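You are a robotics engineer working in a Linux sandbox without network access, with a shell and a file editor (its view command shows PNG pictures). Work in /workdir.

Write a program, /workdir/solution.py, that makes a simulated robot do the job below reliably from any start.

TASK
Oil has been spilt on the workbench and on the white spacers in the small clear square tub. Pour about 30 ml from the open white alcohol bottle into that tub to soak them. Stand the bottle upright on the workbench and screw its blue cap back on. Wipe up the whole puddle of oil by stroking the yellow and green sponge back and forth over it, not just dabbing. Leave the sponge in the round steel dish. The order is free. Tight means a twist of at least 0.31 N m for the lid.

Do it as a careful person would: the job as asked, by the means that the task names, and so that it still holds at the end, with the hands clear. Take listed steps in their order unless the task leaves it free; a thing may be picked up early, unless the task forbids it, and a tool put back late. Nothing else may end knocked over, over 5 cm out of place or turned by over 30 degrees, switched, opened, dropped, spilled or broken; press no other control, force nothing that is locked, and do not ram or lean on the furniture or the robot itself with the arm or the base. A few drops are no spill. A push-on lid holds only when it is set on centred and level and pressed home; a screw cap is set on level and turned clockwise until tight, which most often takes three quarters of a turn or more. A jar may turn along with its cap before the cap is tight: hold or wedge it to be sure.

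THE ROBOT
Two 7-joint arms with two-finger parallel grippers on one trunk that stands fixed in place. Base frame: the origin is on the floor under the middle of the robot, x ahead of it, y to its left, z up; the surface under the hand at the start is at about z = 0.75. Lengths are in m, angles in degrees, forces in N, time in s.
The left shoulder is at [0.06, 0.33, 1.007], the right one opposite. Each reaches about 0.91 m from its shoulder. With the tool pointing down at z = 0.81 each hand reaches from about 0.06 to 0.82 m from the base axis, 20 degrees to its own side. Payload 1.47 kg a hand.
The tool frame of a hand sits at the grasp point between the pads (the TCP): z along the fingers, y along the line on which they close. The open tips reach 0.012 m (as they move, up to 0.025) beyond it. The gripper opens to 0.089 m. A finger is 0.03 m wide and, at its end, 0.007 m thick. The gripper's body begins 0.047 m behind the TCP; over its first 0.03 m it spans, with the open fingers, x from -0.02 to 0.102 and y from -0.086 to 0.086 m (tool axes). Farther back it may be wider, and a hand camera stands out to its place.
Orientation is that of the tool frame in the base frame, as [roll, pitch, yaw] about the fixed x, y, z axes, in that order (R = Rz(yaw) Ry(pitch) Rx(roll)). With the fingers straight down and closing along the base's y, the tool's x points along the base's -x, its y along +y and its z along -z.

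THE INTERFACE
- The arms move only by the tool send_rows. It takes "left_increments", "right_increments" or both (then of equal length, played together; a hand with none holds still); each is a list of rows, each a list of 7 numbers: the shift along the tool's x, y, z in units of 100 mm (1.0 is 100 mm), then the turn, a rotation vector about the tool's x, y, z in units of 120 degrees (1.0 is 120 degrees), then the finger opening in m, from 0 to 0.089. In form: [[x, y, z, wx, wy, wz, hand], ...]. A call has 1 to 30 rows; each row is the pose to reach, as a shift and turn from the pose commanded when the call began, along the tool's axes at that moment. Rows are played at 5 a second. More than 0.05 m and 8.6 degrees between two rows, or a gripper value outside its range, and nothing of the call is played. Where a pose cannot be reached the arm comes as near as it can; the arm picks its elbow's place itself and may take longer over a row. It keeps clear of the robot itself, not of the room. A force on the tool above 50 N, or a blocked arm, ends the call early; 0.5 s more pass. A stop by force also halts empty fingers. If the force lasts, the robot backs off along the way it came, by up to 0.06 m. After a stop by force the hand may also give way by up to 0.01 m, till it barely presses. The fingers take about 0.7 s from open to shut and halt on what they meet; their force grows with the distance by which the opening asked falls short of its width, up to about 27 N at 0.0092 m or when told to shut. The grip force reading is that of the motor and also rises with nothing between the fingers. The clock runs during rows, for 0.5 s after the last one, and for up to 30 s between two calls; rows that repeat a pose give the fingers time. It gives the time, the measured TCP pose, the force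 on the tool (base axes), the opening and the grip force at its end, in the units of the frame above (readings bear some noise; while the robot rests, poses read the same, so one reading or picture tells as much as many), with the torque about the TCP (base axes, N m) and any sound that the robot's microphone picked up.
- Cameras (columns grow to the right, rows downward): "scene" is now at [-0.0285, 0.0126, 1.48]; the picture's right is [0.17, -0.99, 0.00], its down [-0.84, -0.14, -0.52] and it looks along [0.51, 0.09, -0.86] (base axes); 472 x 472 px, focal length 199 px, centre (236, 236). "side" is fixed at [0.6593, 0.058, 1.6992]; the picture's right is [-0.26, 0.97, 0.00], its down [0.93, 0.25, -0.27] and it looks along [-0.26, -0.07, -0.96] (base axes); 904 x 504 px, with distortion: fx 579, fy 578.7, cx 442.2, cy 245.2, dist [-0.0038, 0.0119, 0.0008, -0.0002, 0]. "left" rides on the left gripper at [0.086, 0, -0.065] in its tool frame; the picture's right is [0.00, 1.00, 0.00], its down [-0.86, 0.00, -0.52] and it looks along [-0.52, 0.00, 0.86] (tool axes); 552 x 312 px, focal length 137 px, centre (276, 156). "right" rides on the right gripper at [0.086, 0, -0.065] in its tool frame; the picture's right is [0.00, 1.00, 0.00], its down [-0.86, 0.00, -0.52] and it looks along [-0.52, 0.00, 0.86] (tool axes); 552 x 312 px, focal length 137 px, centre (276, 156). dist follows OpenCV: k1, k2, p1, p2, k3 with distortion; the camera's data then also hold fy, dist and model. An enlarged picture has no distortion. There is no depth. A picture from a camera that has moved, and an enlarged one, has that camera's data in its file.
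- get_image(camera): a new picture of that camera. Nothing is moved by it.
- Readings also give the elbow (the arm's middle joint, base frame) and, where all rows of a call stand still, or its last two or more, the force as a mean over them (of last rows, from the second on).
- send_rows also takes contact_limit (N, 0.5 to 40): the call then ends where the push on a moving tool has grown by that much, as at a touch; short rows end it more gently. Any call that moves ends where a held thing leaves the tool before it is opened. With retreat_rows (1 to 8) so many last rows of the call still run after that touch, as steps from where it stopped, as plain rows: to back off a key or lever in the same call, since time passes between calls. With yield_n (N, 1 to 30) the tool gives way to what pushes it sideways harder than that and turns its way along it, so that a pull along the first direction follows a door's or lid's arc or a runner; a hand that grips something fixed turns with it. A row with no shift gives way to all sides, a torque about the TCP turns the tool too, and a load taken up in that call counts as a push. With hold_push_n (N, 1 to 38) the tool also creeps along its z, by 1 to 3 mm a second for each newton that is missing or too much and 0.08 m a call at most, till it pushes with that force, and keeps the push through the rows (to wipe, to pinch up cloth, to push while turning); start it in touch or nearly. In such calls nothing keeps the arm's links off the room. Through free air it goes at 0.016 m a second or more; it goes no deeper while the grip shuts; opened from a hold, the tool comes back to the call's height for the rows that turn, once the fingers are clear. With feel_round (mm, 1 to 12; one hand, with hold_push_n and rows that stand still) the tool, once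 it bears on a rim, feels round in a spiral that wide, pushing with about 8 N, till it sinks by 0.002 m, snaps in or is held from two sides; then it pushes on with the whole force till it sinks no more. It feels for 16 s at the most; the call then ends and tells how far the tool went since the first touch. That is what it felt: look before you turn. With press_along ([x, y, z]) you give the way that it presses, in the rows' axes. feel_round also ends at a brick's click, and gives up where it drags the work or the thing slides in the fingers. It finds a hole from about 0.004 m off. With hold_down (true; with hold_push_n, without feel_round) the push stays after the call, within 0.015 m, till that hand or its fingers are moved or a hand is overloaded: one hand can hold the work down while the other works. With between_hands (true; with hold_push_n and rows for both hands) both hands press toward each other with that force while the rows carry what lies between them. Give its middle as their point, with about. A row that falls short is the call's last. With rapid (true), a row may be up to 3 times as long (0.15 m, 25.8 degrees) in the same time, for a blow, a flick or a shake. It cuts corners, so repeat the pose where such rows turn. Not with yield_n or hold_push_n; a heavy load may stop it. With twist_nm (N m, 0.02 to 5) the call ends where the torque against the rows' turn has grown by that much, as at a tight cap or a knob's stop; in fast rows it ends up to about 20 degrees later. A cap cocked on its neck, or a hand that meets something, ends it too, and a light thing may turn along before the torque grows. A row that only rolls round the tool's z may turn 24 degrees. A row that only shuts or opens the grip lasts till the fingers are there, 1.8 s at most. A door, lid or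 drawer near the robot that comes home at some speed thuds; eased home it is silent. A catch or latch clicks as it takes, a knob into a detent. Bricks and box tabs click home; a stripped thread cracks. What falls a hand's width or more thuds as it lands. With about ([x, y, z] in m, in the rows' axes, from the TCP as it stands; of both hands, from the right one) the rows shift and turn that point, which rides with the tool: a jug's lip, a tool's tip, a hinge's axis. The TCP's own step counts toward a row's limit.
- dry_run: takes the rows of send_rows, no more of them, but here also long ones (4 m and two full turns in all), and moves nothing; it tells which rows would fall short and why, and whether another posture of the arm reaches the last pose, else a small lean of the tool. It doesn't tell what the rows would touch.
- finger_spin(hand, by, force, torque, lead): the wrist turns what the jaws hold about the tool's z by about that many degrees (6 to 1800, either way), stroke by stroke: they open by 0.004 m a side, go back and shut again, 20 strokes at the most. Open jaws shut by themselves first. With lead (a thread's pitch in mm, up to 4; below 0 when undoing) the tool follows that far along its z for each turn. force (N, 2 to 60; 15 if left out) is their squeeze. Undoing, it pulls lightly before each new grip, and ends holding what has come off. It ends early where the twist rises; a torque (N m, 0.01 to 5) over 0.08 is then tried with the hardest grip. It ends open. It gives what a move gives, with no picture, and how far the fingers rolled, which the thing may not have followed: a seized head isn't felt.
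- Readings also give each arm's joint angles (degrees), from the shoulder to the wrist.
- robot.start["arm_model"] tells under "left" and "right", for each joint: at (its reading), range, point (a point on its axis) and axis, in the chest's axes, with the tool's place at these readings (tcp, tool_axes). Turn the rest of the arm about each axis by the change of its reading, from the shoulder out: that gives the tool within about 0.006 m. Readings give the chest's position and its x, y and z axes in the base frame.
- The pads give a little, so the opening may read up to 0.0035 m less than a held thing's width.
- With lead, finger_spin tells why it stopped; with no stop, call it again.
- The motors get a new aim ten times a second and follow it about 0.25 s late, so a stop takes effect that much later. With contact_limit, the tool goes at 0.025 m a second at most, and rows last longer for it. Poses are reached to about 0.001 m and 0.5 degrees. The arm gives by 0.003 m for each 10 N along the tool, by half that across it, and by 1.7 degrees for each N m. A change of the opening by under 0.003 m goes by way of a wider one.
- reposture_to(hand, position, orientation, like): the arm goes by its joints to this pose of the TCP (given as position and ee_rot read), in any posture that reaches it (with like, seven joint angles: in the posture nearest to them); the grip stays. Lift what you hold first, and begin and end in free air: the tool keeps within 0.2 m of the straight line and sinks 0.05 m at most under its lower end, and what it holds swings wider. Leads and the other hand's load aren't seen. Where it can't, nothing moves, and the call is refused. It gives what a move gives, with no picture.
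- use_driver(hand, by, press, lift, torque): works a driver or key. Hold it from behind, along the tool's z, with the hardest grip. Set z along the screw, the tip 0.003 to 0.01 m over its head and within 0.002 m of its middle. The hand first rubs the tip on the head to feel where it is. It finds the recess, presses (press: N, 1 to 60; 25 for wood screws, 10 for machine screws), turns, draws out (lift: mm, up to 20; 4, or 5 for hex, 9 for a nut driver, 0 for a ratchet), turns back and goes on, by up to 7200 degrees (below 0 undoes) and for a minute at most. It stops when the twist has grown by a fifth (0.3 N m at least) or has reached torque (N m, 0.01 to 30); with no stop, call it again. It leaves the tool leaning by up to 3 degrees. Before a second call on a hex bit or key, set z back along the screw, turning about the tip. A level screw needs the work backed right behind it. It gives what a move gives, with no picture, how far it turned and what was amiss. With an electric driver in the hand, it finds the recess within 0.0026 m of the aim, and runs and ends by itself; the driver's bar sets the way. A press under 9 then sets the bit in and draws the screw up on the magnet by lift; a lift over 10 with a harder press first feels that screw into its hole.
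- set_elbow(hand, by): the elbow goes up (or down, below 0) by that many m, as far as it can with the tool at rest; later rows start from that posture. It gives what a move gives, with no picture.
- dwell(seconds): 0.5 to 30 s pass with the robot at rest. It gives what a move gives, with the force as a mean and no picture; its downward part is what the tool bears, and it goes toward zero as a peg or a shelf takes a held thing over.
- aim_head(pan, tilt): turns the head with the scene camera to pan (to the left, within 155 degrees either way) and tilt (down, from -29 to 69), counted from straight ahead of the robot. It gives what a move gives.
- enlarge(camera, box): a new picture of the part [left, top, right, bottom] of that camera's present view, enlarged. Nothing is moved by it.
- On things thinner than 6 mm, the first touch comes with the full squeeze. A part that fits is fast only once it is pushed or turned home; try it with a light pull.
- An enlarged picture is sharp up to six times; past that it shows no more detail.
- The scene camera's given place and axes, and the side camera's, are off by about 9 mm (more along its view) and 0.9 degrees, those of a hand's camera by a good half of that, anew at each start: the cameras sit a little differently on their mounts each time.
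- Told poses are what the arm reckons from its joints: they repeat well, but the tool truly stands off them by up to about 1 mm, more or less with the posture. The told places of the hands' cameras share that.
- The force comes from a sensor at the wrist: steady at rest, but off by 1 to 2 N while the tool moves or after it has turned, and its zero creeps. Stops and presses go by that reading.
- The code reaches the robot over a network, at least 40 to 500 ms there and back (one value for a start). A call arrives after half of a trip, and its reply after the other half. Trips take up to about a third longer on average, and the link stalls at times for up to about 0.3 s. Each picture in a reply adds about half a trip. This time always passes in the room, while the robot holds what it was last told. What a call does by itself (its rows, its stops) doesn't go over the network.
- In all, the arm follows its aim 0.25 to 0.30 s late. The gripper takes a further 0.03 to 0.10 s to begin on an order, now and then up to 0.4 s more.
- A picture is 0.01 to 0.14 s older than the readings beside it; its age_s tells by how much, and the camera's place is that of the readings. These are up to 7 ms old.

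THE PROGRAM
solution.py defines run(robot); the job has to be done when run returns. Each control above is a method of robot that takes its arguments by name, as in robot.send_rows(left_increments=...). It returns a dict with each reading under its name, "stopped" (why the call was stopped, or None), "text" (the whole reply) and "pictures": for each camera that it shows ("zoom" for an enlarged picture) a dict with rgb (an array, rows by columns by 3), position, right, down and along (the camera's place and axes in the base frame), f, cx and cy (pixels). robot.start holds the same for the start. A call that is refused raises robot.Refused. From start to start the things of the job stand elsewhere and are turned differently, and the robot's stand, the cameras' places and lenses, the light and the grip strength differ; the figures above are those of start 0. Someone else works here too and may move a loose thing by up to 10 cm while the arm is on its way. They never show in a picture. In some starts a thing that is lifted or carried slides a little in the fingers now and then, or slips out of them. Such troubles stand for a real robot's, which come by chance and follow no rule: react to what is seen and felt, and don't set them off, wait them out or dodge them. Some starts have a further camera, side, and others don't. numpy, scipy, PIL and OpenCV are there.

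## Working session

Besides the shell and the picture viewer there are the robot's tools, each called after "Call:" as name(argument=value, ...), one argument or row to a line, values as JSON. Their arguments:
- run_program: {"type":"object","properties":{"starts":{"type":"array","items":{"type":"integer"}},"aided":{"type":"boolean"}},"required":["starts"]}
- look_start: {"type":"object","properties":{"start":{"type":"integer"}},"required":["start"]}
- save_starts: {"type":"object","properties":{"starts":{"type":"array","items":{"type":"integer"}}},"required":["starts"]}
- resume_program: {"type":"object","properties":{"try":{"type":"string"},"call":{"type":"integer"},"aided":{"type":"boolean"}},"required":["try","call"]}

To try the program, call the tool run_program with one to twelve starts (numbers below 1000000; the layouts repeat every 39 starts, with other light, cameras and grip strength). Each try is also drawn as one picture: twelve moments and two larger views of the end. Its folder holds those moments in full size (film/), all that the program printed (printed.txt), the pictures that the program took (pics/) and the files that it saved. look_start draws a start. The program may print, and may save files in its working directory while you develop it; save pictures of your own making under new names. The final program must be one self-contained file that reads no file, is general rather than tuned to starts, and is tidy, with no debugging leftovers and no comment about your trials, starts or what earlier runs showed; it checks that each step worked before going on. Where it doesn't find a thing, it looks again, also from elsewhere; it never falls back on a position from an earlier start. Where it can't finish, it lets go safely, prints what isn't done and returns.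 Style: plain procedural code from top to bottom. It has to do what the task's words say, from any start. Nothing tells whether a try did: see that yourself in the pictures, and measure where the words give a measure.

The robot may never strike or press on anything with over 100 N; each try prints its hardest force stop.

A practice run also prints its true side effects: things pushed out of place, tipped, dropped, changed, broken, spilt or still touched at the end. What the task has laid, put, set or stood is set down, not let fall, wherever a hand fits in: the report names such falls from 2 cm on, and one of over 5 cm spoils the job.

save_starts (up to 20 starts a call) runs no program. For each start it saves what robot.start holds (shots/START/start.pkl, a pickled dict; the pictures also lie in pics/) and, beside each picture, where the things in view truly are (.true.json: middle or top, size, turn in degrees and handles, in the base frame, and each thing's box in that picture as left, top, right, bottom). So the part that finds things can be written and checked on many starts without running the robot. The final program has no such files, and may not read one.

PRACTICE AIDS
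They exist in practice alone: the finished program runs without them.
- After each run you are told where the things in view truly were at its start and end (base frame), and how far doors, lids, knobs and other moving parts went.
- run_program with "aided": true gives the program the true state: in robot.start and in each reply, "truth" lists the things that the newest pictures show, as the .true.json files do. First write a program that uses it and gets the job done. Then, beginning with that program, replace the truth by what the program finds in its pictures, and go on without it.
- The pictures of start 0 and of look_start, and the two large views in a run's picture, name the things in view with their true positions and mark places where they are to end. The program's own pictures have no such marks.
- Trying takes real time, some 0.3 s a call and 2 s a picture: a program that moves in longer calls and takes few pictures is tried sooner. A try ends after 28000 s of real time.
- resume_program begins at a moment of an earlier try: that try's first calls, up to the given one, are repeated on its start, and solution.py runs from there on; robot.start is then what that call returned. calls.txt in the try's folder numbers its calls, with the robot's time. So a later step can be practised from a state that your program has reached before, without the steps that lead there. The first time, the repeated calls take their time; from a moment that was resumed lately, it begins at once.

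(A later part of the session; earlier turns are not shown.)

```bash
cd /workdir && cat parts/d_survey.py parts/e_pour.py
```

```text
# ---------------------------------------------------------------- knowing where things are

WHERE = {}
BENCH_MAP = {}
SOLIDS = dict(OUTLINES, bottle=[(0.152, 0.016, 0.016, 0.016), (0.115, 0.027, 0.027, 0.027)])


def rest_pose(hand):
    return above((0.53, 0.24 * SIDE[hand]), 0.35), tool(0, 80)


def park(robot, hand):
    """Raise the hand over everything on the bench and take it out of the head camera's way."""
    rise(robot, hand)
    if np.linalg.norm(pose(hand)[0] - rest_pose(hand)[0]) > 0.01:
        swing(robot, hand, *rest_pose(hand))


def overview(robot):
    """Pictures of the bench's front part from the head and from the parked hands."""
    return ([look(robot, "scene", above((0.57, y), 0.03), 0.27) for y in (0.36, 0.03, -0.3)]
            + [look(robot, hand, above((0.57, 0.24 * SIDE[hand]), 0), 0.28) for hand in SIDE])


def search(name, views):
    """Note the thing's best place in these pictures; tell whether there is one."""
    middles = [unproject(view, np.array(view["rgb"].shape[1::-1]) / 2, 0.03) for view in views]
    places = [place for place in (spot(name, view, middle, 0.25) for view, middle in zip(views, middles)) if place]
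    if places:
        WHERE[name] = max(places, key=lambda place: place[0])[1:]
    return bool(places)


def fresh_views(robot):
    """New overviews, one after the other, with the free hands' cameras at different places."""
    free = [hand for hand in SIDE if GRIP[hand] > 0.05]
    for hand in free:
        park(robot, hand)
    for shift in ((0, 0, 0), (0.08, 0.08, -0.04), (-0.08, -0.1, -0.04)):
        for hand in free:
            move(robot, hand, rest_pose(hand)[0] + shift)
        yield overview(robot)


def locate(robot, name):
    """The place (xy, yaw) of a thing, which is looked for all over the bench if it is not known."""
    if name not in WHERE and not any(search(name, views) for views in fresh_views(robot)):
        raise RuntimeError(f"the {name} is nowhere to be seen")
    return WHERE[name]


def has_moved(robot, name, *cameras):
    """Look at a thing again and note its place; tell whether it was not where it was taken to be."""
    xy, (height, size, _, _) = WHERE[name][0], OUTLINES[name][0]
    for camera in cameras + ("scene",):
        for reach in (0.02, 0.13):
            place = spot(name, look(robot, camera, above(xy, height), size + reach + 0.025), xy, reach)
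            if place:
                WHERE[name] = place[1:]
                return np.linalg.norm(place[1] - xy) > 0.008
    del WHERE[name]
    locate(robot, name)
    return True


def survey(robot):
    """Calibrate the cameras on the bench's grain, then map the bench and find all the things."""
    heed(robot.aim_head(pan=0, tilt=52))
    LENS.update(robot.start["pictures"], scene=remounted(robot.get_image(camera="scene")["pictures"]["scene"], np.zeros(6)))
    for hand in ("right", "left"):
        swing(robot, hand, above(rest_pose(hand)[0], 0.27), tool(-70))
    views = [look(robot, hand, above(pose(hand)[0], 0), 0.2) for hand in SIDE]
    play(robot, {hand: line(pose(hand), (pose(hand)[0], pose(hand)[1] @ turned(UP, -140)), spin=90) for hand in SIDE})
    views += [look(robot, hand, above(pose(hand)[0], 0), 0.2) for hand in SIDE]
    play(robot, {hand: line(pose(hand), rest_pose(hand)) for hand in SIDE})
    views = overview(robot) + views
    fit_mounts(views, grid((0.55, 0), (0.3, 0.6), 0.0012))
    views = [remounted(view, MOUNT[view["camera"]]) for view in views]

    cells = grid((0.55, 0.06), (0.27, 0.64), 0.002)
    surface = bench_map(views, cells)
    bare = bare_wood(surface)
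    BENCH_MAP.update(cells=cells, bare=bare, oil=cells[oil_patch(surface, bare)], wall=cells[bare][:, 1].max() + 0.02)
    for name in OUTLINES:
        if not search(name, views[:5]):
            search(name, views[5:])


def box_points(low, high):
    return np.stack(np.meshgrid(*np.linspace(low, high, 5).T), axis=-1).reshape(-1, 3)


def hand_points(position, axes, opening):
    """Points that fill the fingers, the gripper's body, its camera and the wrist."""
    half = opening / 2
    boxes = [box_points((-0.015, -half - 0.014, -0.03), (0.015, half + 0.014, 0.025)),
             box_points((-0.025, -half - 0.042, -0.12), (0.025, half + 0.042, -0.03)),
             box_points((0.03, -0.023, -0.1), (0.11, 0.023, -0.055)),
             box_points((-0.05, -0.045, -0.28), (0.05, 0.045, -0.085))]
    return position + np.vstack(boxes) @ axes.T


def clearance(points, *ignored):
    """The least gap between these points and the wall or the things on the bench."""
    gaps = [np.maximum(outside(solid, points[:, :2] - xy, yaw), points[:, 2] - BENCH - solid[0]).min()
            for name, (xy, yaw) in WHERE.items() if name not in ignored for solid in SOLIDS[name]]
    return min(gaps + [BENCH_MAP["wall"] - points[:, 1].max()])


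# ---------------------------------------------------------------- pouring

POUR_ML = 30
ML_PER_DEGREE = 8
TUB_WIDTH, TUB_FLOOR = 0.059, 0.005
SAFE_TILT, FIRST_TILT, LAST_TILT, TILT_STEP = 58, 76, 102, 1.2
BOTTLE_HEIGHT = 0.148
GRASP_HEIGHT = 0.08
GRASP_PITCH = 35
CARRY_HEIGHT = GRASP_HEIGHT + 0.11
BERTH = {"tub": 0.075, "cap": 0.085, "sponge": 0.13, "dish": 0.12}
LIP = tool(0, GRASP_PITCH).T @ [0.011, 0, BOTTLE_HEIGHT - GRASP_HEIGHT]


def side_grasp(xy):
    """Axes of the left hand for a bottle standing at xy; the nearer it is, the more they come from the side."""
    reach, hand_length, least_wrist = np.linalg.norm(xy - SHOULDER["left"]), 0.246, 0.23
    slant = np.degrees(np.arccos(min(1, (reach ** 2 + hand_length ** 2 - least_wrist ** 2) / (2 * reach * hand_length))))
    return tool(bearing(xy - SHOULDER["left"]) + max(20, slant), GRASP_PITCH)


def holds_bottle():
    return 0.048 < READING["left_width"] < 0.058


def release_bottle(robot):
    """Lower the bottle till it stands, even where it hangs by its neck; then let go and rise."""
    xy = pose("left")[0][:2]
    if holds_bottle():
        move(robot, "left", above(xy, GRASP_HEIGHT + 0.03), speed=0.08)
    if 0.01 < READING["left_width"] < 0.06:
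        move(robot, "left", above(xy, GRASP_HEIGHT - 0.008), speed=0.012, contact_limit=3)
    WHERE["bottle"] = xy, 0
    set_fingers(robot, "left", OPEN)
    rise(robot, "left")


def pick_bottle(robot):
    """Take the bottle round its body with the left hand and lift it."""
    for _ in range(8):
        xy = locate(robot, "bottle")[0]
        swing(robot, "left", above(xy, HIGH), side_grasp(xy), wrist=(0, -30, 0))
        move(robot, "left", above(xy, GRASP_HEIGHT + 0.115))
        if has_moved(robot, "bottle", "left"):
            rise(robot, "left")
            continue
        xy = WHERE["bottle"][0]
        if not move(robot, "left", above(xy, GRASP_HEIGHT), side_grasp(xy), contact_limit=5):
            set_fingers(robot, "left", 0)
            if holds_bottle():
                move(robot, "left", above(xy, CARRY_HEIGHT), side_grasp(xy), speed=0.06)
            if holds_bottle():
                return
        release_bottle(robot)
    raise RuntimeError("the bottle could not be picked up")


def pouring_pose(tilt, lift=0.0):
    """The left hand's pose with the bottle tipped forward and its lip over the tub."""
    axes = tool(0, GRASP_PITCH + tilt)
    cos, sin = heading(tilt)
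    height = 0.016 * sin + max(0.05 + 0.045 * cos, np.interp(tilt, (60, 75), (0.056, 0.028)) + BOTTLE_HEIGHT * cos)
    return above(WHERE["tub"][0] + [0.002, 0], height + lift) - axes @ LIP, axes


def tip(robot, tilts):
    """Lead the bottle through these tilts, five a second; tell whether that went unhindered."""
    return not play(robot, {"left": [pouring_pose(tilt) for tilt in tilts]}) and holds_bottle()


def watch_tub(robot):
    """Bring the right hand's camera low beside the tub."""
    beside = WHERE["tub"][0] - 0.24 * heading(80)
    swing(robot, "right", above(beside, 0.16), tool(75, 30), wrist=(-30, -30, 0))
    move(robot, "right", above(beside, 0.07), tool(75, 30))


def gauge(picture):
    """The millilitres in the tub, from the height of the dark line at the liquid's surface; None if the tub has gone."""
    view = blur(np.log(picture["rgb"] + 4.0) @ TINTS, 0.8)
    pale, dark = view @ [0.25, 0.5, 1], view @ [-0.25, 0.5, 1]
    xy, yaw = WHERE["tub"]
    normals = np.repeat(heading(yaw + np.arange(0, 360, 90)).T, 40, axis=0)
    walls = xy + TUB_WIDTH / 2 * (normals + np.tile(np.linspace(-1, 1, 40), 4)[:, None] * normals[:, ::-1] * [-1, 1])
    facing = ((picture["eye"][:2] - walls) * normals).sum(axis=1) > 0.05
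    shifts = grid((0, 0), 14, 1).reshape(-1, 1, 2)

    def round_walls(image, level, shift, outward=0.0):
        return sample(image, project(picture, raised(walls + outward * normals, level)) + shift)

    def contrast(image, level, most):
        inner, outer = (round_walls(image, level, shifts, outward) for outward in (-0.0009, 0.0009))
        return np.clip(np.nan_to_num(inner - outer), -most, most)

    levels = np.arange(TUB_FLOOR, 0.026, 0.0003)
    foot = contrast(pale, 0.0015, 0.15)[:, facing].mean(axis=1)
    surface = np.array([contrast(dark, level, 0.08).mean(axis=1) for level in levels])
    i, j = np.unravel_index((surface + 0.5 * foot).argmax(), surface.shape)
    levels = levels[i] + np.arange(-0.002, 0.002, 0.0001)
    level = max(levels, key=lambda level: np.nanmean(round_walls(dark, level, shifts[j])[facing]))
    log('  gauge %.1f %.3f %.3f' % (1e6 * TUB_WIDTH ** 2 * (level - TUB_FLOOR), surface[i, j], foot[j]), shifts[j])
    if foot[j] < 0.07:
        return None
    return 1e6 * TUB_WIDTH ** 2 * (level - TUB_FLOOR) if surface[i, j] > 0.028 else 0


def pour_in_spurts(robot):
    """Tip the bottle for a second at a time, as far as the layer in the tub still calls for; give its last measure."""
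    rest, tilt, poured = SAFE_TILT, FIRST_TILT, 0
    while poured < POUR_ML - 2.5 and tilt < LAST_TILT:
        spurt = tilt - np.r_[4.5, 3, 1.8, 0.7, np.zeros(6), 1.5, 3.5, 5, 6, 6, 6]
        unhindered = tip(robot, np.r_[np.arange(rest + 1, tilt - 6, 2), spurt])
        rest = tilt - 6
        amount = gauge(look(robot, "right", above(WHERE["tub"][0], 0.02), 0.05)) if unhindered else None
        log('POUR tilt %.1f' % tilt, amount)
        if amount is None:
            return None
        gain, poured = np.clip(amount - poured, 0, TILT_STEP * ML_PER_DEGREE), max(amount, poured)
        tilt += min(TILT_STEP, (gain + 1.6 * (POUR_ML - poured - gain)) / ML_PER_DEGREE)
    return poured


def pour(robot):
    """Pour into the tub, wherever it is by then; give the millilitres, or None where the grip on the bottle failed."""
    for _ in range(5):
        swing(robot, "left", *pouring_pose(SAFE_TILT, 0.07))
        if not holds_bottle():
            return None
        move(robot, "left", *pouring_pose(SAFE_TILT))
        if has_moved(robot, "tub", "left"):
            rise(robot, "left", CARRY_HEIGHT)
            continue
        watch_tub(robot)
        poured = None if has_moved(robot, "tub", "left") else pour_in_spurts(robot)
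        stop_pouring(robot)
        if poured is not None or not holds_bottle():
            return poured
    raise RuntimeError("the tub does not stay where it is seen")


def stop_pouring(robot):
    """Lift the bottle, tipping it back, and take the watching hand away."""
    move(robot, "left", above(pose("left")[0], CARRY_HEIGHT), tool(0, GRASP_PITCH + SAFE_TILT), speed=0.06)
    park(robot, "right")


def holding_pose(xy, slant, back=0.0):
    """The right hand's pose round a bottle at xy, its camera underneath, or so far back on its way there."""
    yaw = bearing(xy - SHOULDER["right"]) + slant
    return above(xy - (0.005 + back) * heading(yaw), 0.069 + 0.4 * back), tool(yaw, 30) @ turned(UP, 180)


def holding_room(xy):
    """The best (clearance, slant) for the right hand's way to a bottle at xy."""
    def room(slant):
        points = np.vstack([hand_points(*holding_pose(xy, slant, back), OPEN) for back in (0, 0.045)])
        return min(0.025, clearance(points, "bottle", "cap")) - 1e-4 * abs(slant + 15)
    return max((room(slant), slant) for slant in (-15, 0, 15))


def standing_place():
    """A free place for the bottle where both hands reach it and where it is in the way of nothing."""
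    cells, bare = BENCH_MAP["cells"], BENCH_MAP["bare"]
    free = 0.002 * ndimage.distance_transform_edt(bare | (np.linalg.norm(cells - WHERE["bottle"][0], axis=2) < 0.04))
    places = []
    for xy, room in zip(cells[::6, ::6].reshape(-1, 2), free[::6, ::6].ravel()):
        left, right = (np.linalg.norm(xy - SHOULDER[hand]) for hand in SIDE)
        if room < 0.035 or not 0.5 < right < 0.83 or not 0.32 < left < 0.66:
            continue
        gaps = [np.linalg.norm(xy - WHERE[name][0]) - gap for name, gap in BERTH.items() if name in WHERE]
        gaps += [room - 0.03, holding_room(xy)[0] + 0.005, np.linalg.norm(BENCH_MAP["oil"] - xy, axis=1).min(initial=1) - 0.105]
        places.append((min(gaps) - 0.03 * abs(right - 0.64) - 0.03 * abs(left - 0.48), *xy))
    return np.array(max(places)[1:]) if places else WHERE["bottle"][0]


def stand_bottle(robot):
    """Bring the bottle upright to a free place on the bench and leave it there."""
    if READING["left_width"] > 0.01:
        xy = standing_place()
        swing(robot, "left", above(xy, CARRY_HEIGHT), side_grasp(xy), wrist=(0, -30, 0))
    release_bottle(robot)


def soak_spacers(robot):
    """Pour the alcohol into the tub and stand the bottle on the bench."""
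    locate(robot, "tub")
    for _ in range(3):
        pick_bottle(robot)
        poured = pour(robot)
        stand_bottle(robot)
        if poured is not None:
            if abs(poured - POUR_ML) > 0.25 * POUR_ML:
                raise RuntimeError(f"the tub shows {poured:.0f} ml")
            return
    raise RuntimeError("the bottle keeps sliding out of the hand")
```

```bash
cd /workdir && cat parts/f_cap.py parts/g_wipe.py parts/h_run.py
```

```text
# ---------------------------------------------------------------- capping

TIGHT = 0.31
CAP_GRASP = 0.028
CAP_OPENING = 0.055
ON_RIM = BOTTLE_HEIGHT + CAP_GRASP
SEATED = ON_RIM - 0.005


def holds_cap():
    return 0.025 < READING["left_width"] < 0.033


def cap_yaw(xy):
    """A yaw that gives the left hand room over the cap, with the wrist wound back as far as may be."""
    return max(bearing(xy - SHOULDER["left"]) + np.arange(150, -151, -15),
               key=lambda yaw: min(0.04, clearance(hand_points(above(xy, CAP_GRASP), tool(yaw), CAP_OPENING), "cap")))


def pick_cap(robot):
    """Take the cap from above with the left hand and lift it."""
    for _ in range(8):
        xy = locate(robot, "cap")[0]
        yaw = cap_yaw(xy)
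        hover(robot, "left", xy, yaw)
        GRIP["left"] = CAP_OPENING
        move(robot, "left", above(xy, CAP_GRASP + 0.04))
        if not has_moved(robot, "cap", "left"):
            if not move(robot, "left", above(WHERE["cap"][0], CAP_GRASP), tool(yaw), contact_limit=5):
                set_fingers(robot, "left", 0)
                move(robot, "left", above(WHERE["cap"][0], CAP_GRASP + 0.05), tool(yaw), speed=0.06)
        rise(robot, "left")
        if holds_cap():
            return
        set_fingers(robot, "left", CAP_OPENING)
    raise RuntimeError("the cap could not be picked up")


def lay_cap_down(robot):
    """Put the cap back where it lay."""
    rise(robot, "left")
    hover(robot, "left", WHERE["cap"][0], cap_yaw(WHERE["cap"][0]))
    move(robot, "left", above(WHERE["cap"][0], CAP_GRASP + 0.02))
    move(robot, "left", above(WHERE["cap"][0], CAP_GRASP - 0.002), speed=0.012, contact_limit=3)
    set_fingers(robot, "left", CAP_OPENING)
    rise(robot, "left")


def find_mouth(robot):
    """Hold the cap over the bottle's mouth, the wrist wound back for screwing."""
    for _ in range(5):
        xy = locate(robot, "bottle")[0]
        hover(robot, "left", xy, bearing(xy - SHOULDER["left"]) + 155)
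        move(robot, "left", above(xy, ON_RIM + 0.055))
        if not has_moved(robot, "bottle", "left"):
            return
        rise(robot, "left")
    raise RuntimeError("the bottle does not stay where it is seen")


def steady_bottle(robot):
    """Take hold of the standing bottle with the right hand; tell whether that worked."""
    xy = WHERE["bottle"][0]
    slant = holding_room(xy)[1]
    position, axes = holding_pose(xy, slant, 0.1)
    swing(robot, "right", position + 0.07 * UP - 0.03 * axes[:, 2], axes, wrist=(-60, -50, -140))
    move(robot, "right", position, axes)
    move(robot, "right", *holding_pose(xy, slant, 0.05))
    if has_moved(robot, "bottle", "left") or move(robot, "right", *holding_pose(xy, slant), contact_limit=4):
        return False
    return 0.048 < set_fingers(robot, "right", 0) < 0.058


def free_bottle(robot):
    """Open the right hand, draw it back along its fingers and park it."""
    set_fingers(robot, "right", OPEN)
    position, axes = pose("right")
    move(robot, "right", position - 0.1 * axes[:, 2], speed=0.12)
    park(robot, "right")


def seat_cap(robot):
    """Set the cap level on the neck; tell whether it sank over the rim."""
    has_moved(robot, "bottle", "left")
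    xy, axes = WHERE["bottle"][0], tool(bearing(pose("left")[1][:, 0]))
    move(robot, "left", above(xy, ON_RIM + 0.012), axes, speed=0.08)
    move(robot, "left", above(xy, ON_RIM - 0.012), axes, speed=0.008, contact_limit=3)
    if holds_cap() and pose("left")[0][2] > BENCH + SEATED:
        play(robot, {"left": [pose("left")] * 10}, hold_push_n=8, feel_round=4)
    return holds_cap() and pose("left")[0][2] < BENCH + SEATED


def roll_cap(robot, angles, **options):
    position, axes = pose("left")
    return play(robot, {"left": [(position, axes @ turned(UP, angle)) for angle in angles]}, **options)


def screw_cap(robot):
    """Turn the seated cap clockwise till it is tight and let it go; undo one that jams early, for it is cocked."""
    turns = 0
    for _ in range(5):
        wrist, slack = READING["left_joint angles"][6], READING["left_ft_torque"][2]
        stopped = roll_cap(robot, np.arange(6, wrist + 150, 6), hold_push_n=5, twist_nm=1.2 * TIGHT)
        turns += (wrist - READING["left_joint angles"][6]) / 360
        if stopped and turns < 0.3:
            roll_cap(robot, np.arange(-6, -360 * turns - 15, -6))
            return False
        for _ in range(8):
            if stopped and READING["left_ft_torque"][2] - slack < 1.5 * TIGHT:
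                roll_cap(robot, [1.5, 1.5])
        twist = READING["left_ft_torque"][2]
        set_fingers(robot, "left", CAP_OPENING)
        log('TWIST %.2f turns %.2f' % (twist - READING["left_ft_torque"][2], turns))
        if twist - READING["left_ft_torque"][2] > 1.25 * TIGHT:
            return True
        roll_cap(robot, np.arange(-20, READING["left_joint angles"][6] - 150, -20))
        set_fingers(robot, "left", 0)
    set_fingers(robot, "left", CAP_OPENING)
    raise RuntimeError("the cap does not come tight")


def looks_capped(robot):
    xy, top = WHERE["bottle"][0], SOLIDS["bottle"][0][0]
    return np.nanmedian(tints(look(robot, "left", above(xy, top), 0.05), ring(xy, 0.007), top)[:, BLUE]) > 0.28


def cap_bottle(robot):
    """Screw the cap on with the left hand while the right one holds the bottle."""
    for _ in range(6):
        if not holds_cap():
            pick_cap(robot)
        find_mouth(robot)
        if not holds_cap():
            continue
        steady = steady_bottle(robot)
        tight = steady and seat_cap(robot) and screw_cap(robot)
        rise(robot, "left")
        free_bottle(robot)
        if tight and looks_capped(robot):
            del WHERE["cap"]
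            park(robot, "left")
            return
        if steady and holds_cap():
            lay_cap_down(robot)
    raise RuntimeError("the cap could not be set on the bottle")


# ---------------------------------------------------------------- wiping

SPONGE_GRASP = 0.036
SPONGE_SQUEEZE = 0.045
LEAST_PUDDLE = 300


def holds_sponge():
    return 0 < GRIP["right"] <= SPONGE_SQUEEZE and READING["right_grasp_force"] > 1.5


def pick_sponge(robot):
    """Take the sponge across its width with the right hand and lift it."""
    for _ in range(8):
        xy, yaw = locate(robot, "sponge")
        yaw = (yaw + 90) % 180 - 90
        rise(robot, "right")
        set_fingers(robot, "right", OPEN)
        hover(robot, "right", xy, yaw)
        move(robot, "right", above(xy, SPONGE_GRASP + 0.06))
        if has_moved(robot, "sponge", "right"):
            continue
        xy, axes = WHERE["sponge"][0], tool(yaw + (WHERE["sponge"][1] - yaw + 90) % 180 - 90)
        if not move(robot, "right", above(xy, SPONGE_GRASP), axes, contact_limit=5):
            set_fingers(robot, "right", SPONGE_SQUEEZE)
            move(robot, "right", above(xy, SPONGE_GRASP + 0.05), axes, speed=0.06)
            if holds_sponge():
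                return
    raise RuntimeError("the sponge could not be picked up")


def sponge_is_lost():
    """Whether the sponge has left the hand; it is then to be looked for under the hand."""
    if not holds_sponge():
        WHERE["sponge"] = pose("right")[0][:2], bearing(pose("right")[1][:, 0])
    return not holds_sponge()


def sponge_room(xy, height, yaw, *ignored):
    """The clearance of the right hand with the sponge in it."""
    sponge = above(xy, height) + box_points((-0.048, -0.033, 0), (0.048, 0.033, SPONGE_GRASP)) @ tool(yaw).T
    return clearance(np.vstack([sponge, hand_points(above(xy, height), tool(yaw), SPONGE_SQUEEZE)]), "sponge", *ignored)


def plan_strokes(oil):
    """Strokes (yaw, start, end) across the sponge's width that cover the oil and a margin round it several times."""
    middle = oil.mean(axis=0)
    cells = grid((0, 0), 0.15, 0.005).reshape(-1, 2)
    cells = cells[np.linalg.norm(middle + cells[:, None] - oil[::3], axis=2).min(axis=1) < 0.016]
    lanes = []
    for yaw in range(-90, 91, 15):
        along, across = cells @ heading(yaw), cells @ heading(yaw + 90)
        for offset in np.arange(along.min() + 0.01, along.max(), 0.008):
            steps = np.arange(min(across.min(), -0.04) + 0.005, max(across.max(), 0.04), 0.01)
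            places = middle + offset * heading(yaw) + steps[:, None] * heading(yaw + 90)
            stretches, _ = ndimage.label([sponge_room(xy, SPONGE_GRASP, yaw) > 0.003 for xy in places])
            free = stretches == 1 + np.bincount(stretches, minlength=2)[1:].argmax()
            if free.sum() > 5:
                rubbed = (abs(along - offset) < 0.04) & (abs(across - steps[free].mean()) < np.ptp(steps[free]) / 2 + 0.015)
                lanes.append((rubbed, yaw, places[free][0], places[free][-1]))
    dirt, strokes = np.ones(len(cells)), []
    while lanes and len(strokes) < 6:
        rubbed, *stroke = max(lanes, key=lambda lane: dirt[lane[0]].sum())
        if len(strokes) > 2 and dirt[rubbed].max() < 1:
            break
        strokes.append(stroke)
        dirt[rubbed] *= 0.002
    return strokes


def rub(robot, yaw, start, end):
    """Press the sponge on the bench and stroke it back and forth four times between two places."""
    middle = (start + end) / 2
    for height, speed in ((0.11, 0.2), (SPONGE_GRASP, 0.07)):
        if holds_sponge():
            move(robot, "right", above(middle, height), tool(yaw), speed)
    if holds_sponge():
        swings = np.sin(np.linspace(0, 8 * np.pi, 61)[1:])
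        play(robot, {"right": [(above(middle + part * (end - middle), SPONGE_GRASP), tool(yaw)) for part in swings]},
             hold_push_n=5)
        rise(robot, "right", 0.11)


def oil_left(robot, oil):
    """What is still to be seen of the oil."""
    middle = oil.mean(axis=0)
    cells = grid(middle, 0.12, 0.002)
    surface = bench_map([look(robot, camera, above(middle, 0), 0.14) for camera in ("scene", "left")], cells)
    rest = cells[oil_patch(surface, bare_wood(surface))]
    return rest[np.linalg.norm(rest[:, None] - oil, axis=2).min(axis=1) < 0.02]


def find_oil(robot):
    """The puddle as first seen, or else as new overviews show it."""
    if len(BENCH_MAP["oil"]) > LEAST_PUDDLE:
        return BENCH_MAP["oil"]
    for views in fresh_views(robot):
        surface = bench_map(views, BENCH_MAP["cells"])
        patch = oil_patch(surface, bare_wood(surface))
        if patch.sum() > LEAST_PUDDLE:
            return BENCH_MAP["cells"][patch]
    raise RuntimeError("the oil is nowhere to be seen")


def wipe_oil(robot):
    """Stroke the sponge over the puddle till none of it shows."""
    park(robot, "left")
    oil = find_oil(robot)
    for _ in range(6):
        if not holds_sponge():
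            pick_sponge(robot)
        strokes = sorted(plan_strokes(oil), key=lambda stroke: stroke[0])
        rise(robot, "right")
        hover(robot, "right", oil.mean(axis=0), 0)
        for stroke in strokes:
            rub(robot, *stroke)
        if sponge_is_lost():
            continue
        park(robot, "right")
        oil = oil_left(robot, oil)
        if not len(oil):
            return
    raise RuntimeError("some oil is left")


def leave_sponge(robot):
    """Squeeze the sponge and rock it down into the dish, which is a little too small for it."""
    for _ in range(6):
        xy = locate(robot, "dish")[0]
        if not holds_sponge():
            pick_sponge(robot)
        yaw = max((-90, -60, -120, 90, 120, 0), key=lambda yaw: min(
            0.03, sponge_room(xy, SPONGE_GRASP, yaw, "dish"), sponge_room(xy - HAND_EYE[0] * heading(yaw), 0.14, yaw)))
        rise(robot, "right")
        hover(robot, "right", xy - HAND_EYE[0] * heading(yaw), yaw)
        move(robot, "right", above(pose("right")[0], 0.14))
        if sponge_is_lost() or has_moved(robot, "dish", "right"):
            continue
        xy = WHERE["dish"][0]
        move(robot, "right", above(xy, 0.1), tool(yaw))
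        set_fingers(robot, "right", 0.028)
        if sponge_is_lost():
            continue
        heights = np.r_[0.09, 0.08, 0.07, np.linspace(0.065, 0.036, 40), 0.036]
        pitches = 90 + np.r_[0, 0, 0, 12 * np.sin(np.linspace(0, 8 * np.pi, 40)), 0]
        play(robot, {"right": [(above(xy, height), tool(yaw, pitch)) for height, pitch in zip(heights, pitches)]})
        set_fingers(robot, "right", 0.072)
        WHERE["sponge"] = xy, yaw
        rise(robot, "right", 0.14)
        move(robot, "right", above(xy - HAND_EYE[0] * heading(yaw), 0.16))
        if sits_in_dish(look(robot, "right", above(xy, 0.03), 0.08)):
            return
    raise RuntimeError("the sponge could not be put into the dish")


def sits_in_dish(picture):
    """Whether the dish's rim still shows at its place, with the sponge amid it."""
    xy, (rim, radius, _, _) = WHERE["dish"][0], OUTLINES["dish"][0]
    cells = grid(xy, 0.07, 0.001)
    fit, _ = outline_fits("dish", picture, cells, [0])
    sponge = np.nanmean(tints(picture, ring(xy, 0.02), rim + 0.018)[:, GREEN] > 0.15)
    log('INDISH %.2f %.2f' % (fit[np.linalg.norm(cells - xy, axis=2) < 0.012].max(), sponge))
    return fit[np.linalg.norm(cells - xy, axis=2) < 0.012].max() > 0.2 and sponge > 0.9


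# ---------------------------------------------------------------- the job

def clear_hands(robot):
    """Set down whatever the hands still hold and take them away."""
    if GRIP["left"] == 0:
        rise(robot, "left")
    if GRIP["right"] == 0:
        free_bottle(robot)
    if holds_sponge():
        rise(robot, "right")
        hover(robot, "right", WHERE["sponge"][0], (WHERE["sponge"][1] + 90) % 180 - 90)
        move(robot, "right", above(WHERE["sponge"][0], SPONGE_GRASP + 0.003), contact_limit=4)
        set_fingers(robot, "right", OPEN)
    park(robot, "right")
    if holds_cap():
        lay_cap_down(robot)
    elif GRIP["left"] == 0:
        stand_bottle(robot)
    park(robot, "left")


def attempt(robot, step, what):
    """Do a step of the job; where it cannot be finished, say so."""
    try:
        step(robot)
    except (RuntimeError, robot.Refused) as trouble:
        print(f"Not done: {what} ({trouble}).")
        return False
    return True


def run(robot):
    heed(robot.start)
    if not attempt(robot, survey, "any of the job"):
        return
    for step, what in ((soak_spacers, "pouring 30 ml into the tub"), (cap_bottle, "screwing the cap on"),
                       (wipe_oil, "wiping up the oil"), (leave_sponge, "leaving the sponge in the dish")):
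        if not attempt(robot, step, what):
            attempt(robot, clear_hands, "letting go")
    attempt(robot, clear_hands, "taking the hands away")
```

```bash
cd /workdir && cat parts/dev.py parts/full.py parts/fullw.py mk.sh lg.py pourlog.sh mkr.py data.py
```

```text
# ---- development only
import pickle,base64,zlib,traceback,warnings
warnings.simplefilter('ignore')
np.set_printoptions(precision=4,suppress=True,linewidth=200)
def log(*a):
    with open('log.txt','a') as f: print(*a,file=f)
class Logged:
    def __init__(s,r): s.r=r; s.start=r.start; s.Refused=r.Refused; s.n=0
    def __getattr__(s,name):
        f=getattr(s.r,name)
        def g(**kw):
            s.n+=1
            try: r=f(**kw)
            except s.Refused as e:
                log('#%d'%s.n,name,'REFUSED',e); raise
            hs=[h for h in ('left','right') if h+'_increments' in kw or kw.get('hand')==h]
            opt={k:v for k,v in kw.items() if not k.endswith('increments') and k not in('position','orientation','like','hand')}
            if not hs or hs[0]+'_position' not in r: log('#%d'%s.n,name,opt)
            else:
              for h in hs:
                log('#%d'%s.n,name[:5],opt or '','t',r['t'],h[0].upper(),r[h+'_position'],[round(x) for x in r[h+'_ee_rot']],'F',r[h+'_contact_force'],'Mz',r[h+'_ft_torque'][2],'w',round(1000*r[h+'_width'],1),r[h+'_grasp_force'],'q',[int(x) for x in r[h+'_joint angles']],'EL %.2f'%r['left_elbow'][1] if r['left_elbow'][1]>0.42 else '',(r.get('stopped') or '')[:110],r.get('heard') or '')
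              for l in r['text'].split('\n'):
                if l and not l.startswith(('t:','left_','right_','chest','head','left joints','right joints','truth','heard')) and l!=r.get('stopped'): log('    >>',l[:200])
            return r
        return g
def tr(n):
    return next(({k:v for k,v in t.items() if k not in ('size','name','box')} for t in READING.get('truth',[]) if t['name']==n),None)
def traced(name):
    f=globals()[name]
    def g(*a,**k):
        r=f(*a,**k)
        if name=='spot': log('  spot',a[0],a[1]['camera'],a[3],r and '%.2f %s %d'%r) if (r or a[3]<0.2) else None
        else: log('==',name,*[x for x in a if isinstance(x,str)],'->',r if not isinstance(r,dict) else '')
        return r
    globals()[name]=g
for n in 'spot fresh_views survey pick_bottle pour stand_bottle pick_cap lay_cap_down find_mouth steady_bottle seat_cap screw_cap looks_capped cap_bottle pick_sponge plan_strokes wipe_oil oil_left leave_sponge clear_hands'.split():
    if n in globals(): traced(n)
def save(robot):
    pickle.dump((MOUNT,WOOD),open('mount.pkl','wb'))
    pickle.dump(dict(MOUNT=MOUNT,WOOD=WOOD,WHERE=WHERE,GRIP=GRIP,BENCH_MAP=BENCH_MAP,READING={'arm_model':READING['arm_model']},LENS={k:dict(v,rgb=v['rgb']*0) for k,v in LENS.items()}),open('state%d.pkl'%robot.n,'wb'))
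def restore(text):
    for k,v in pickle.loads(zlib.decompress(base64.b64decode(text))).items(): globals()[k].update(v)
def weigh(robot,bench=None):
    if bench is None: c=BENCH_MAP['cells'][BENCH_MAP['bare']]; bench=np.array([c[:,0].min()+0.378,c[:,1].max()-0.698]); bench=np.round((bench-[0.02,0])/0.05)*0.05+[0.02,0]
    xy=bench+[-0.03,0.285]; R=tool(0,35)
    swing(robot,'left',above(xy,0.21),R,wrist=(0,-30,0))
    move(robot,'right',above(bench+[-0.1,0],0.2))
    move(robot,'left',above(xy,0.115),R,speed=0.1)
    move(robot,'left',above(xy,0.09),R,speed=0.012,contact_limit=3)
    set_fingers(robot,'left',0.075); robot.dwell(seconds=0.6)
    p=look(robot,'right',above(bench+[-0.095,0.285],0.018),0.03); cv2.imwrite('scale.png',p['rgb'][...,::-1])
    set_fingers(robot,'left',0)
    move(robot,'left',above(xy,0.21),R,speed=0.08)
    park(robot,'right')
main=run
def run(robot):
    robot=Logged(robot)
    try: main(robot)
    except Exception as e: log(traceback.format_exc()); print('EXC',repr(e))
def after(name,extra):
    f=globals()[name]
    def g(robot,*a):
        r=f(robot,*a); extra(robot); return r
    globals()[name]=g
def see_oil(robot):
    cv2.imwrite('oil%d.png'%robot.n,look(robot,'scene',above(BENCH_MAP['oil'].mean(0),0),0.1)['rgb'][...,::-1])
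after('survey',lambda r:(log(WHERE),save(r),see_oil(r)))
after('soak_spacers',save); after('cap_bottle',save)
after('wipe_oil',lambda r:(save(r),see_oil(r)))
def after(name,extra):
    f=globals()[name]
    def g(robot,*a):
        r=f(robot,*a); extra(robot); return r
    globals()[name]=g
def see_oil(robot):
    cv2.imwrite('oil%d.png'%robot.n,look(robot,'scene',above(BENCH_MAP['oil'].mean(0),0),0.1)['rgb'][...,::-1])
after('survey',lambda r:(log(WHERE),save(r),see_oil(r)))
after('soak_spacers',save); after('cap_bottle',save)
after('wipe_oil',lambda r:(save(r),see_oil(r)))
after('pour',lambda r: holds_bottle() and weigh(r))
#!/bin/sh
cd /workdir/parts; cat [a-h]_*.py dev.py $1.py > ../solution.py; python3 -m py_compile ../solution.py
import sys,re
a,b=int(sys.argv[2]),int(sys.argv[3]); n=0
for l in open(sys.argv[1]+'/log.txt'):
    m=re.match(r'#(\d+)',l)
    if m: n=int(m[1])
    if a<=n<=b and 'dwell' not in l and ('enlarge' not in l or len(sys.argv)>4):
        l=re.sub(r'(\d\.\d{3})\d+',r'\1',l.rstrip()) if len(sys.argv)<5 else l.rstrip()
        print(l.replace(', ',' ').replace('send_ ','').replace('array','').replace('np.int64','').replace('[0.','[.').replace(' 0.',' .').replace("'",'')[:230])
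#!/bin/sh
for d in "$@"; do echo -n "$d: "; grep -A1 '  gauge' $d/log.txt | awk '/gauge/{g=$2; f=$3; ft=$4} /POUR/{ if ($4+0>0) printf "%s>%s(%s %s) ",$3,g,f,ft; else {n++; if(f>m)m=f; if(ft<l||l==0)l=ft}} END{printf " empty:%d max %s foot %s\n",n,m,l}'; done
import sys,zlib,base64,subprocess
# mkr.py script statefile : dev build with a saved state
subprocess.run(['./mk.sh',sys.argv[1]])
open('solution.py','a').write('\nSTATE=%r\n'%base64.b64encode(zlib.compress(open(sys.argv[2],'rb').read())).decode())
import glob,json,numpy as np,pickle,os
from PIL import Image
from dump import truth
from mont import mont
np.set_printoptions(precision=4,suppress=True,linewidth=200)
def load(f,camera=None):
    j=json.load(open(f[:-4]+'.json')); p={k:(np.array(v) if isinstance(v,list) else v) for k,v in j.items()}
    p['rgb']=np.array(Image.open(f).convert('RGB')); p['file']=f
    if camera: p['camera']=camera
    return p
def survey(d):
    fs=[f for f in sorted(glob.glob(d+'/pics/*.png')) if 'zoom' in f][:9]
    return [load(f,c) for f,c in zip(fs,'left right left right left right scene scene scene'.split())]
def u8(a): return np.clip(np.nan_to_num(a),0,255).astype(np.uint8)
def up(a): return np.ascontiguousarray(a[::-1,::-1])
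def calibrated(d,env):
    V=survey(d); f=d+'/mount.pkl'
    M=env['MOUNT']
    if os.path.exists(f): a,b=pickle.load(open(f,'rb')); M.update(a); env['WOOD'].update(b)
    else:
        for k in M: M[k]=np.zeros(6)
        print(d,env['fit_mounts']([v for v in V if 'zoom' in v['file']],env['grid']((0.55,0),(0.3,0.6),0.0012)))
        pickle.dump((dict(M),dict(env['WOOD'])),open(f,'wb'))
    return [env['remounted'](v,M[v['camera']]) for v in V]

NAMES={'bottle':'alcohol bottle','tub':'small tub','cap':'lid','sponge':'sponge','dish':'steel parts dish'}
def startno(d): return int(d.split('start')[-1])
def zooms(d,env):
    """all enlarged pictures of a logged run: (call number, picture)"""
    import re
    a,b=pickle.load(open(d+'/mount.pkl','rb'))[:2]; env['MOUNT'].update(a); env['WOOD'].update(b)
    calls=[re.match(r"#(\d+) enlarge \{'camera': '(\w+)'",l) for l in open(d+'/log.txt')]; calls=[(int(m[1]),m[2]) for m in calls if m]
    fs=sorted(glob.glob(d+'/pics/*zoom.png'))
    return [(n,env['remounted'](load(f,c),a[c])) for (n,c),f in zip(calls,fs)]
def src(): return ''.join(open(f).read() for f in sorted(glob.glob('/workdir/parts/[a-h]_*.py')))
import warnings; warnings.simplefilter('ignore')
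def gauged(d,env):
    """(picture, tub, amount, shift) of each gauge call"""
    import re
    Z=dict(zooms(d,env)); out=[]
    for l in open(d+'/log.txt'):
        m=re.match(r'#(\d+)',l)
        if m: n=int(m[1])
        m=re.match(r'  spot tub \w+ \S+ \S+ \[(.*)\] (\S+)',l)
        if m: tub=np.array(m[1].split(),float),float(m[2])
        m=re.match(r'  gauge (\S+) (\S+) (\S+) \[\[(.*)\]\]',l)
        if m: out.append((Z[n],tub,float(m[1]),np.array(m[4].split(),float)))
    return out
```

```bash
cd /workdir && cat runs/023_start15/printed.txt; grep -n '^==\|TWIST\|INDISH' runs/023_start15/log.txt | head -40; ./pourlog.sh runs/023*; grep -h 'INDISH\|TWIST' runs/023*/log.txt; ls runs/023_start15
```

```text
Not done: screwing the cap on (the cap is nowhere to be seen).
33:== survey -> None
53:== pick_bottle -> None
109:== pour -> 30.632799999999992
130:== stand_bottle -> None
139:== pick_cap -> None
144:== find_mouth -> None
155:== fresh_views -> <generator object fresh_views at 0x7f3d89d4f230>
181:== clear_hands -> None
190:== pick_sponge -> None
191:== plan_strokes -> [[15, array([ 0.4709, -0.1542]), array([ 0.4399, -0.0383])], [-75, array([ 0.3962, -0.111 ]), array([ 0.4928, -0.0852])], [15, array([ 0.4477, -0.1604]), array([ 0.4167, -0.0445])]]
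213:== oil_left -> []
214:== wipe_oil -> None
229:INDISH 0.67 1.00
230:== leave_sponge -> None
233:== clear_hands -> None
runs/023_start11: 85.6>16.4(0.063 0.134) 86.8>26.1(0.065 0.133) 86.9>30.6(0.066 0.133)  empty:8 max 0.005 foot 0.125
runs/023_start15: 84.4>13.9(0.055 0.146) 85.6>23.7(0.066 0.146) 86.1>30.6(0.066 0.146)  empty:7 max 0.006 foot 0.132
runs/023_start32: 85.6>19.1(0.058 0.149) 86.8>29.9(0.066 0.146)  empty:8 max 0.012 foot 0.122
runs/023_start38:  empty:0 max  foot 
INDISH 0.71 1.00
INDISH 0.67 1.00
INDISH 0.57 1.00
TWIST 0.54 turns 0.72
INDISH 0.53 1.00
calls.txt
film
film.png
log.txt
mount.pkl
oil15.png
oil153.png
pics
printed.txt
scale.png
solution.py
state15.pkl
state153.pkl
state84.pkl
```

```bash
cd /workdir && sed -n 128,160p runs/023_start15/log.txt | cut -c1-330
```

```text
#83 send_  t 216.4 L [0.5322, 0.152, 0.8339] [180, -55, 0] F [0.2, 0.1, -0.1] Mz -0.01 w 88.7 0.2 q [23, 27, 16, 146, 44, -54, -12]   
#84 send_  t 218.7 L [0.5309, 0.1515, 1.0002] [180, -55, 0] F [0.0, -0.2, -0.6] Mz 0.01 w 88.7 0.1 q [27, 0, 16, 136, 87, -34, -58]   
== stand_bottle -> None
#85 repos  t 224.0 L [0.4091, -0.009, 0.9997] [180, 0, 106] F [0.8, -0.4, 0.2] Mz -0.01 w 88.7 0.0 q [30, 2, 14, 109, 0, 68, 150]   
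#86 send_  t 226.4 L [0.4082, -0.01, 0.8177] [180, 0, 106] F [1.0, -0.5, 0.4] Mz 0.0 w 54.7 0.1 q [31, 16, 13, 123, -5, 40, 154]   
#87 enlarge {'camera': 'left', 'box': [176, 112, 376, 225]}
  spot cap left 0.02 0.80 [ 0.4095 -0.0097] 0
#88 send_ {'contact_limit': 5} t 229.7 L [0.4099, -0.0098, 0.778] [180, 0, 106] F [-0.1, 0.1, 0.1] Mz 0.0 w 54.7 0.0 q [32, 21, 12, 124, -7, 35, 155]   
#89 send_  t 231.5 L [0.4099, -0.0099, 0.7783] [180, 0, 106] F [-0.1, -0.1, 0.2] Mz 0.0 w 29.5 25.2 q [32, 21, 12, 124, -7, 35, 155]   
#90 send_  t 233.7 L [0.4099, -0.0098, 0.8283] [180, 0, 106] F [0.2, -0.1, -0.3] Mz -0.01 w 29.5 24.7 q [31, 14, 13, 123, -4, 42, 153]   
#91 send_  t 235.9 L [0.4093, -0.0094, 0.9998] [180, 0, 106] F [0.0, -0.1, -0.1] Mz 0.0 w 29.2 0.0 q [30, 2, 13, 108, 0, 68, 150]   
== pick_cap -> None
#92 repos  t 237.1 L [0.4105, -0.0084, 1.0001] [180, 0, 106] F [1.0, 0.7, 0.0] Mz 0.0 w 0.0 18.5 q [30, 2, 13, 108, 0, 68, 150]  stopped (left hand): the held thing left the tool; the commanded pose is now the measured one thud
#93 send_  t 239.4 L [0.5312, 0.1507, 0.9804] [-180, 0, 106] F [-0.1, 0.1, -0.1] Mz -0.01 w 0.0 18.7 q [18, 6, 2, 107, 0, 66, 127]   thud
#94 enlarge {'camera': 'left', 'box': [197, 108, 356, 198]}
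  spot bottle left 0.02 0.86 [0.5334 0.1523] 0
== find_mouth -> None
#95 repos  t 242.2 L [0.4093, -0.0098, 1.0] [180, 0, 106] F [-0.2, 0.0, -0.1] Mz 0.01 w 0.0 18.9 q [30, 2, 13, 108, 0, 68, 150]   
#96 send_  t 244.4 L [0.4096, -0.0093, 0.8181] [-180, 0, 106] F [0.0, -0.3, 0.2] Mz 0.0 w 55.3 0.1 q [31, 16, 12, 123, -5, 40, 154]   
#97 enlarge {'camera': 'left', 'box': [176, 112, 375, 225]}
  spot cap left 0.02 None
#98 enlarge {'camera': 'left', 'box': [0, 0, 552, 312]}
  spot cap left 0.13 None
#99 enlarge {'camera': 'scene', 'box': [198, 221, 277, 300]}
  spot cap scene 0.02 None
#100 enlarge {'camera': 'scene', 'box': [198, 221, 278, 301]}
  spot cap scene 0.13 None
== fresh_views -> <generator object fresh_views at 0x7f3d89d4f230>
#101 send_  t 249.8 L [0.409, -0.0096, 0.9995] [-180, 0, 106] F [0.2, -0.3, -0.1] Mz 0.01 w 55.3 0.0 q [30, 2, 13, 109, 0, 68, 150]   
#102 repos  t 253.7 L [0.5303, 0.2406, 1.1005] [180, -10, 0] F [-0.9, 0.1, -0.3] Mz 0.0 w 55.3 0.1 q [16, -7, -4, 106, -2, 71, 12]   
#103 send_  t 255.0 L [0.5301, 0.2392, 1.0994] [180, -10, 0] F [-0.3, 0.1, 0.1] Mz -0.01 w 55.3 0.0 q [16, -7, -4, 106, -2, 71, 13]   
#104 send_  t 256.5 R [0.5304, -0.2407, 1.1] [180, -10, 0] F [1.5, 1.1, 0.8] Mz -0.02 w 88.7 0.0 q [10, -7, 1, 106, -2, 71, 12]   
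#105 enlarge {'camera': 'scene', 'box': [101, 172, 216, 287]}
```

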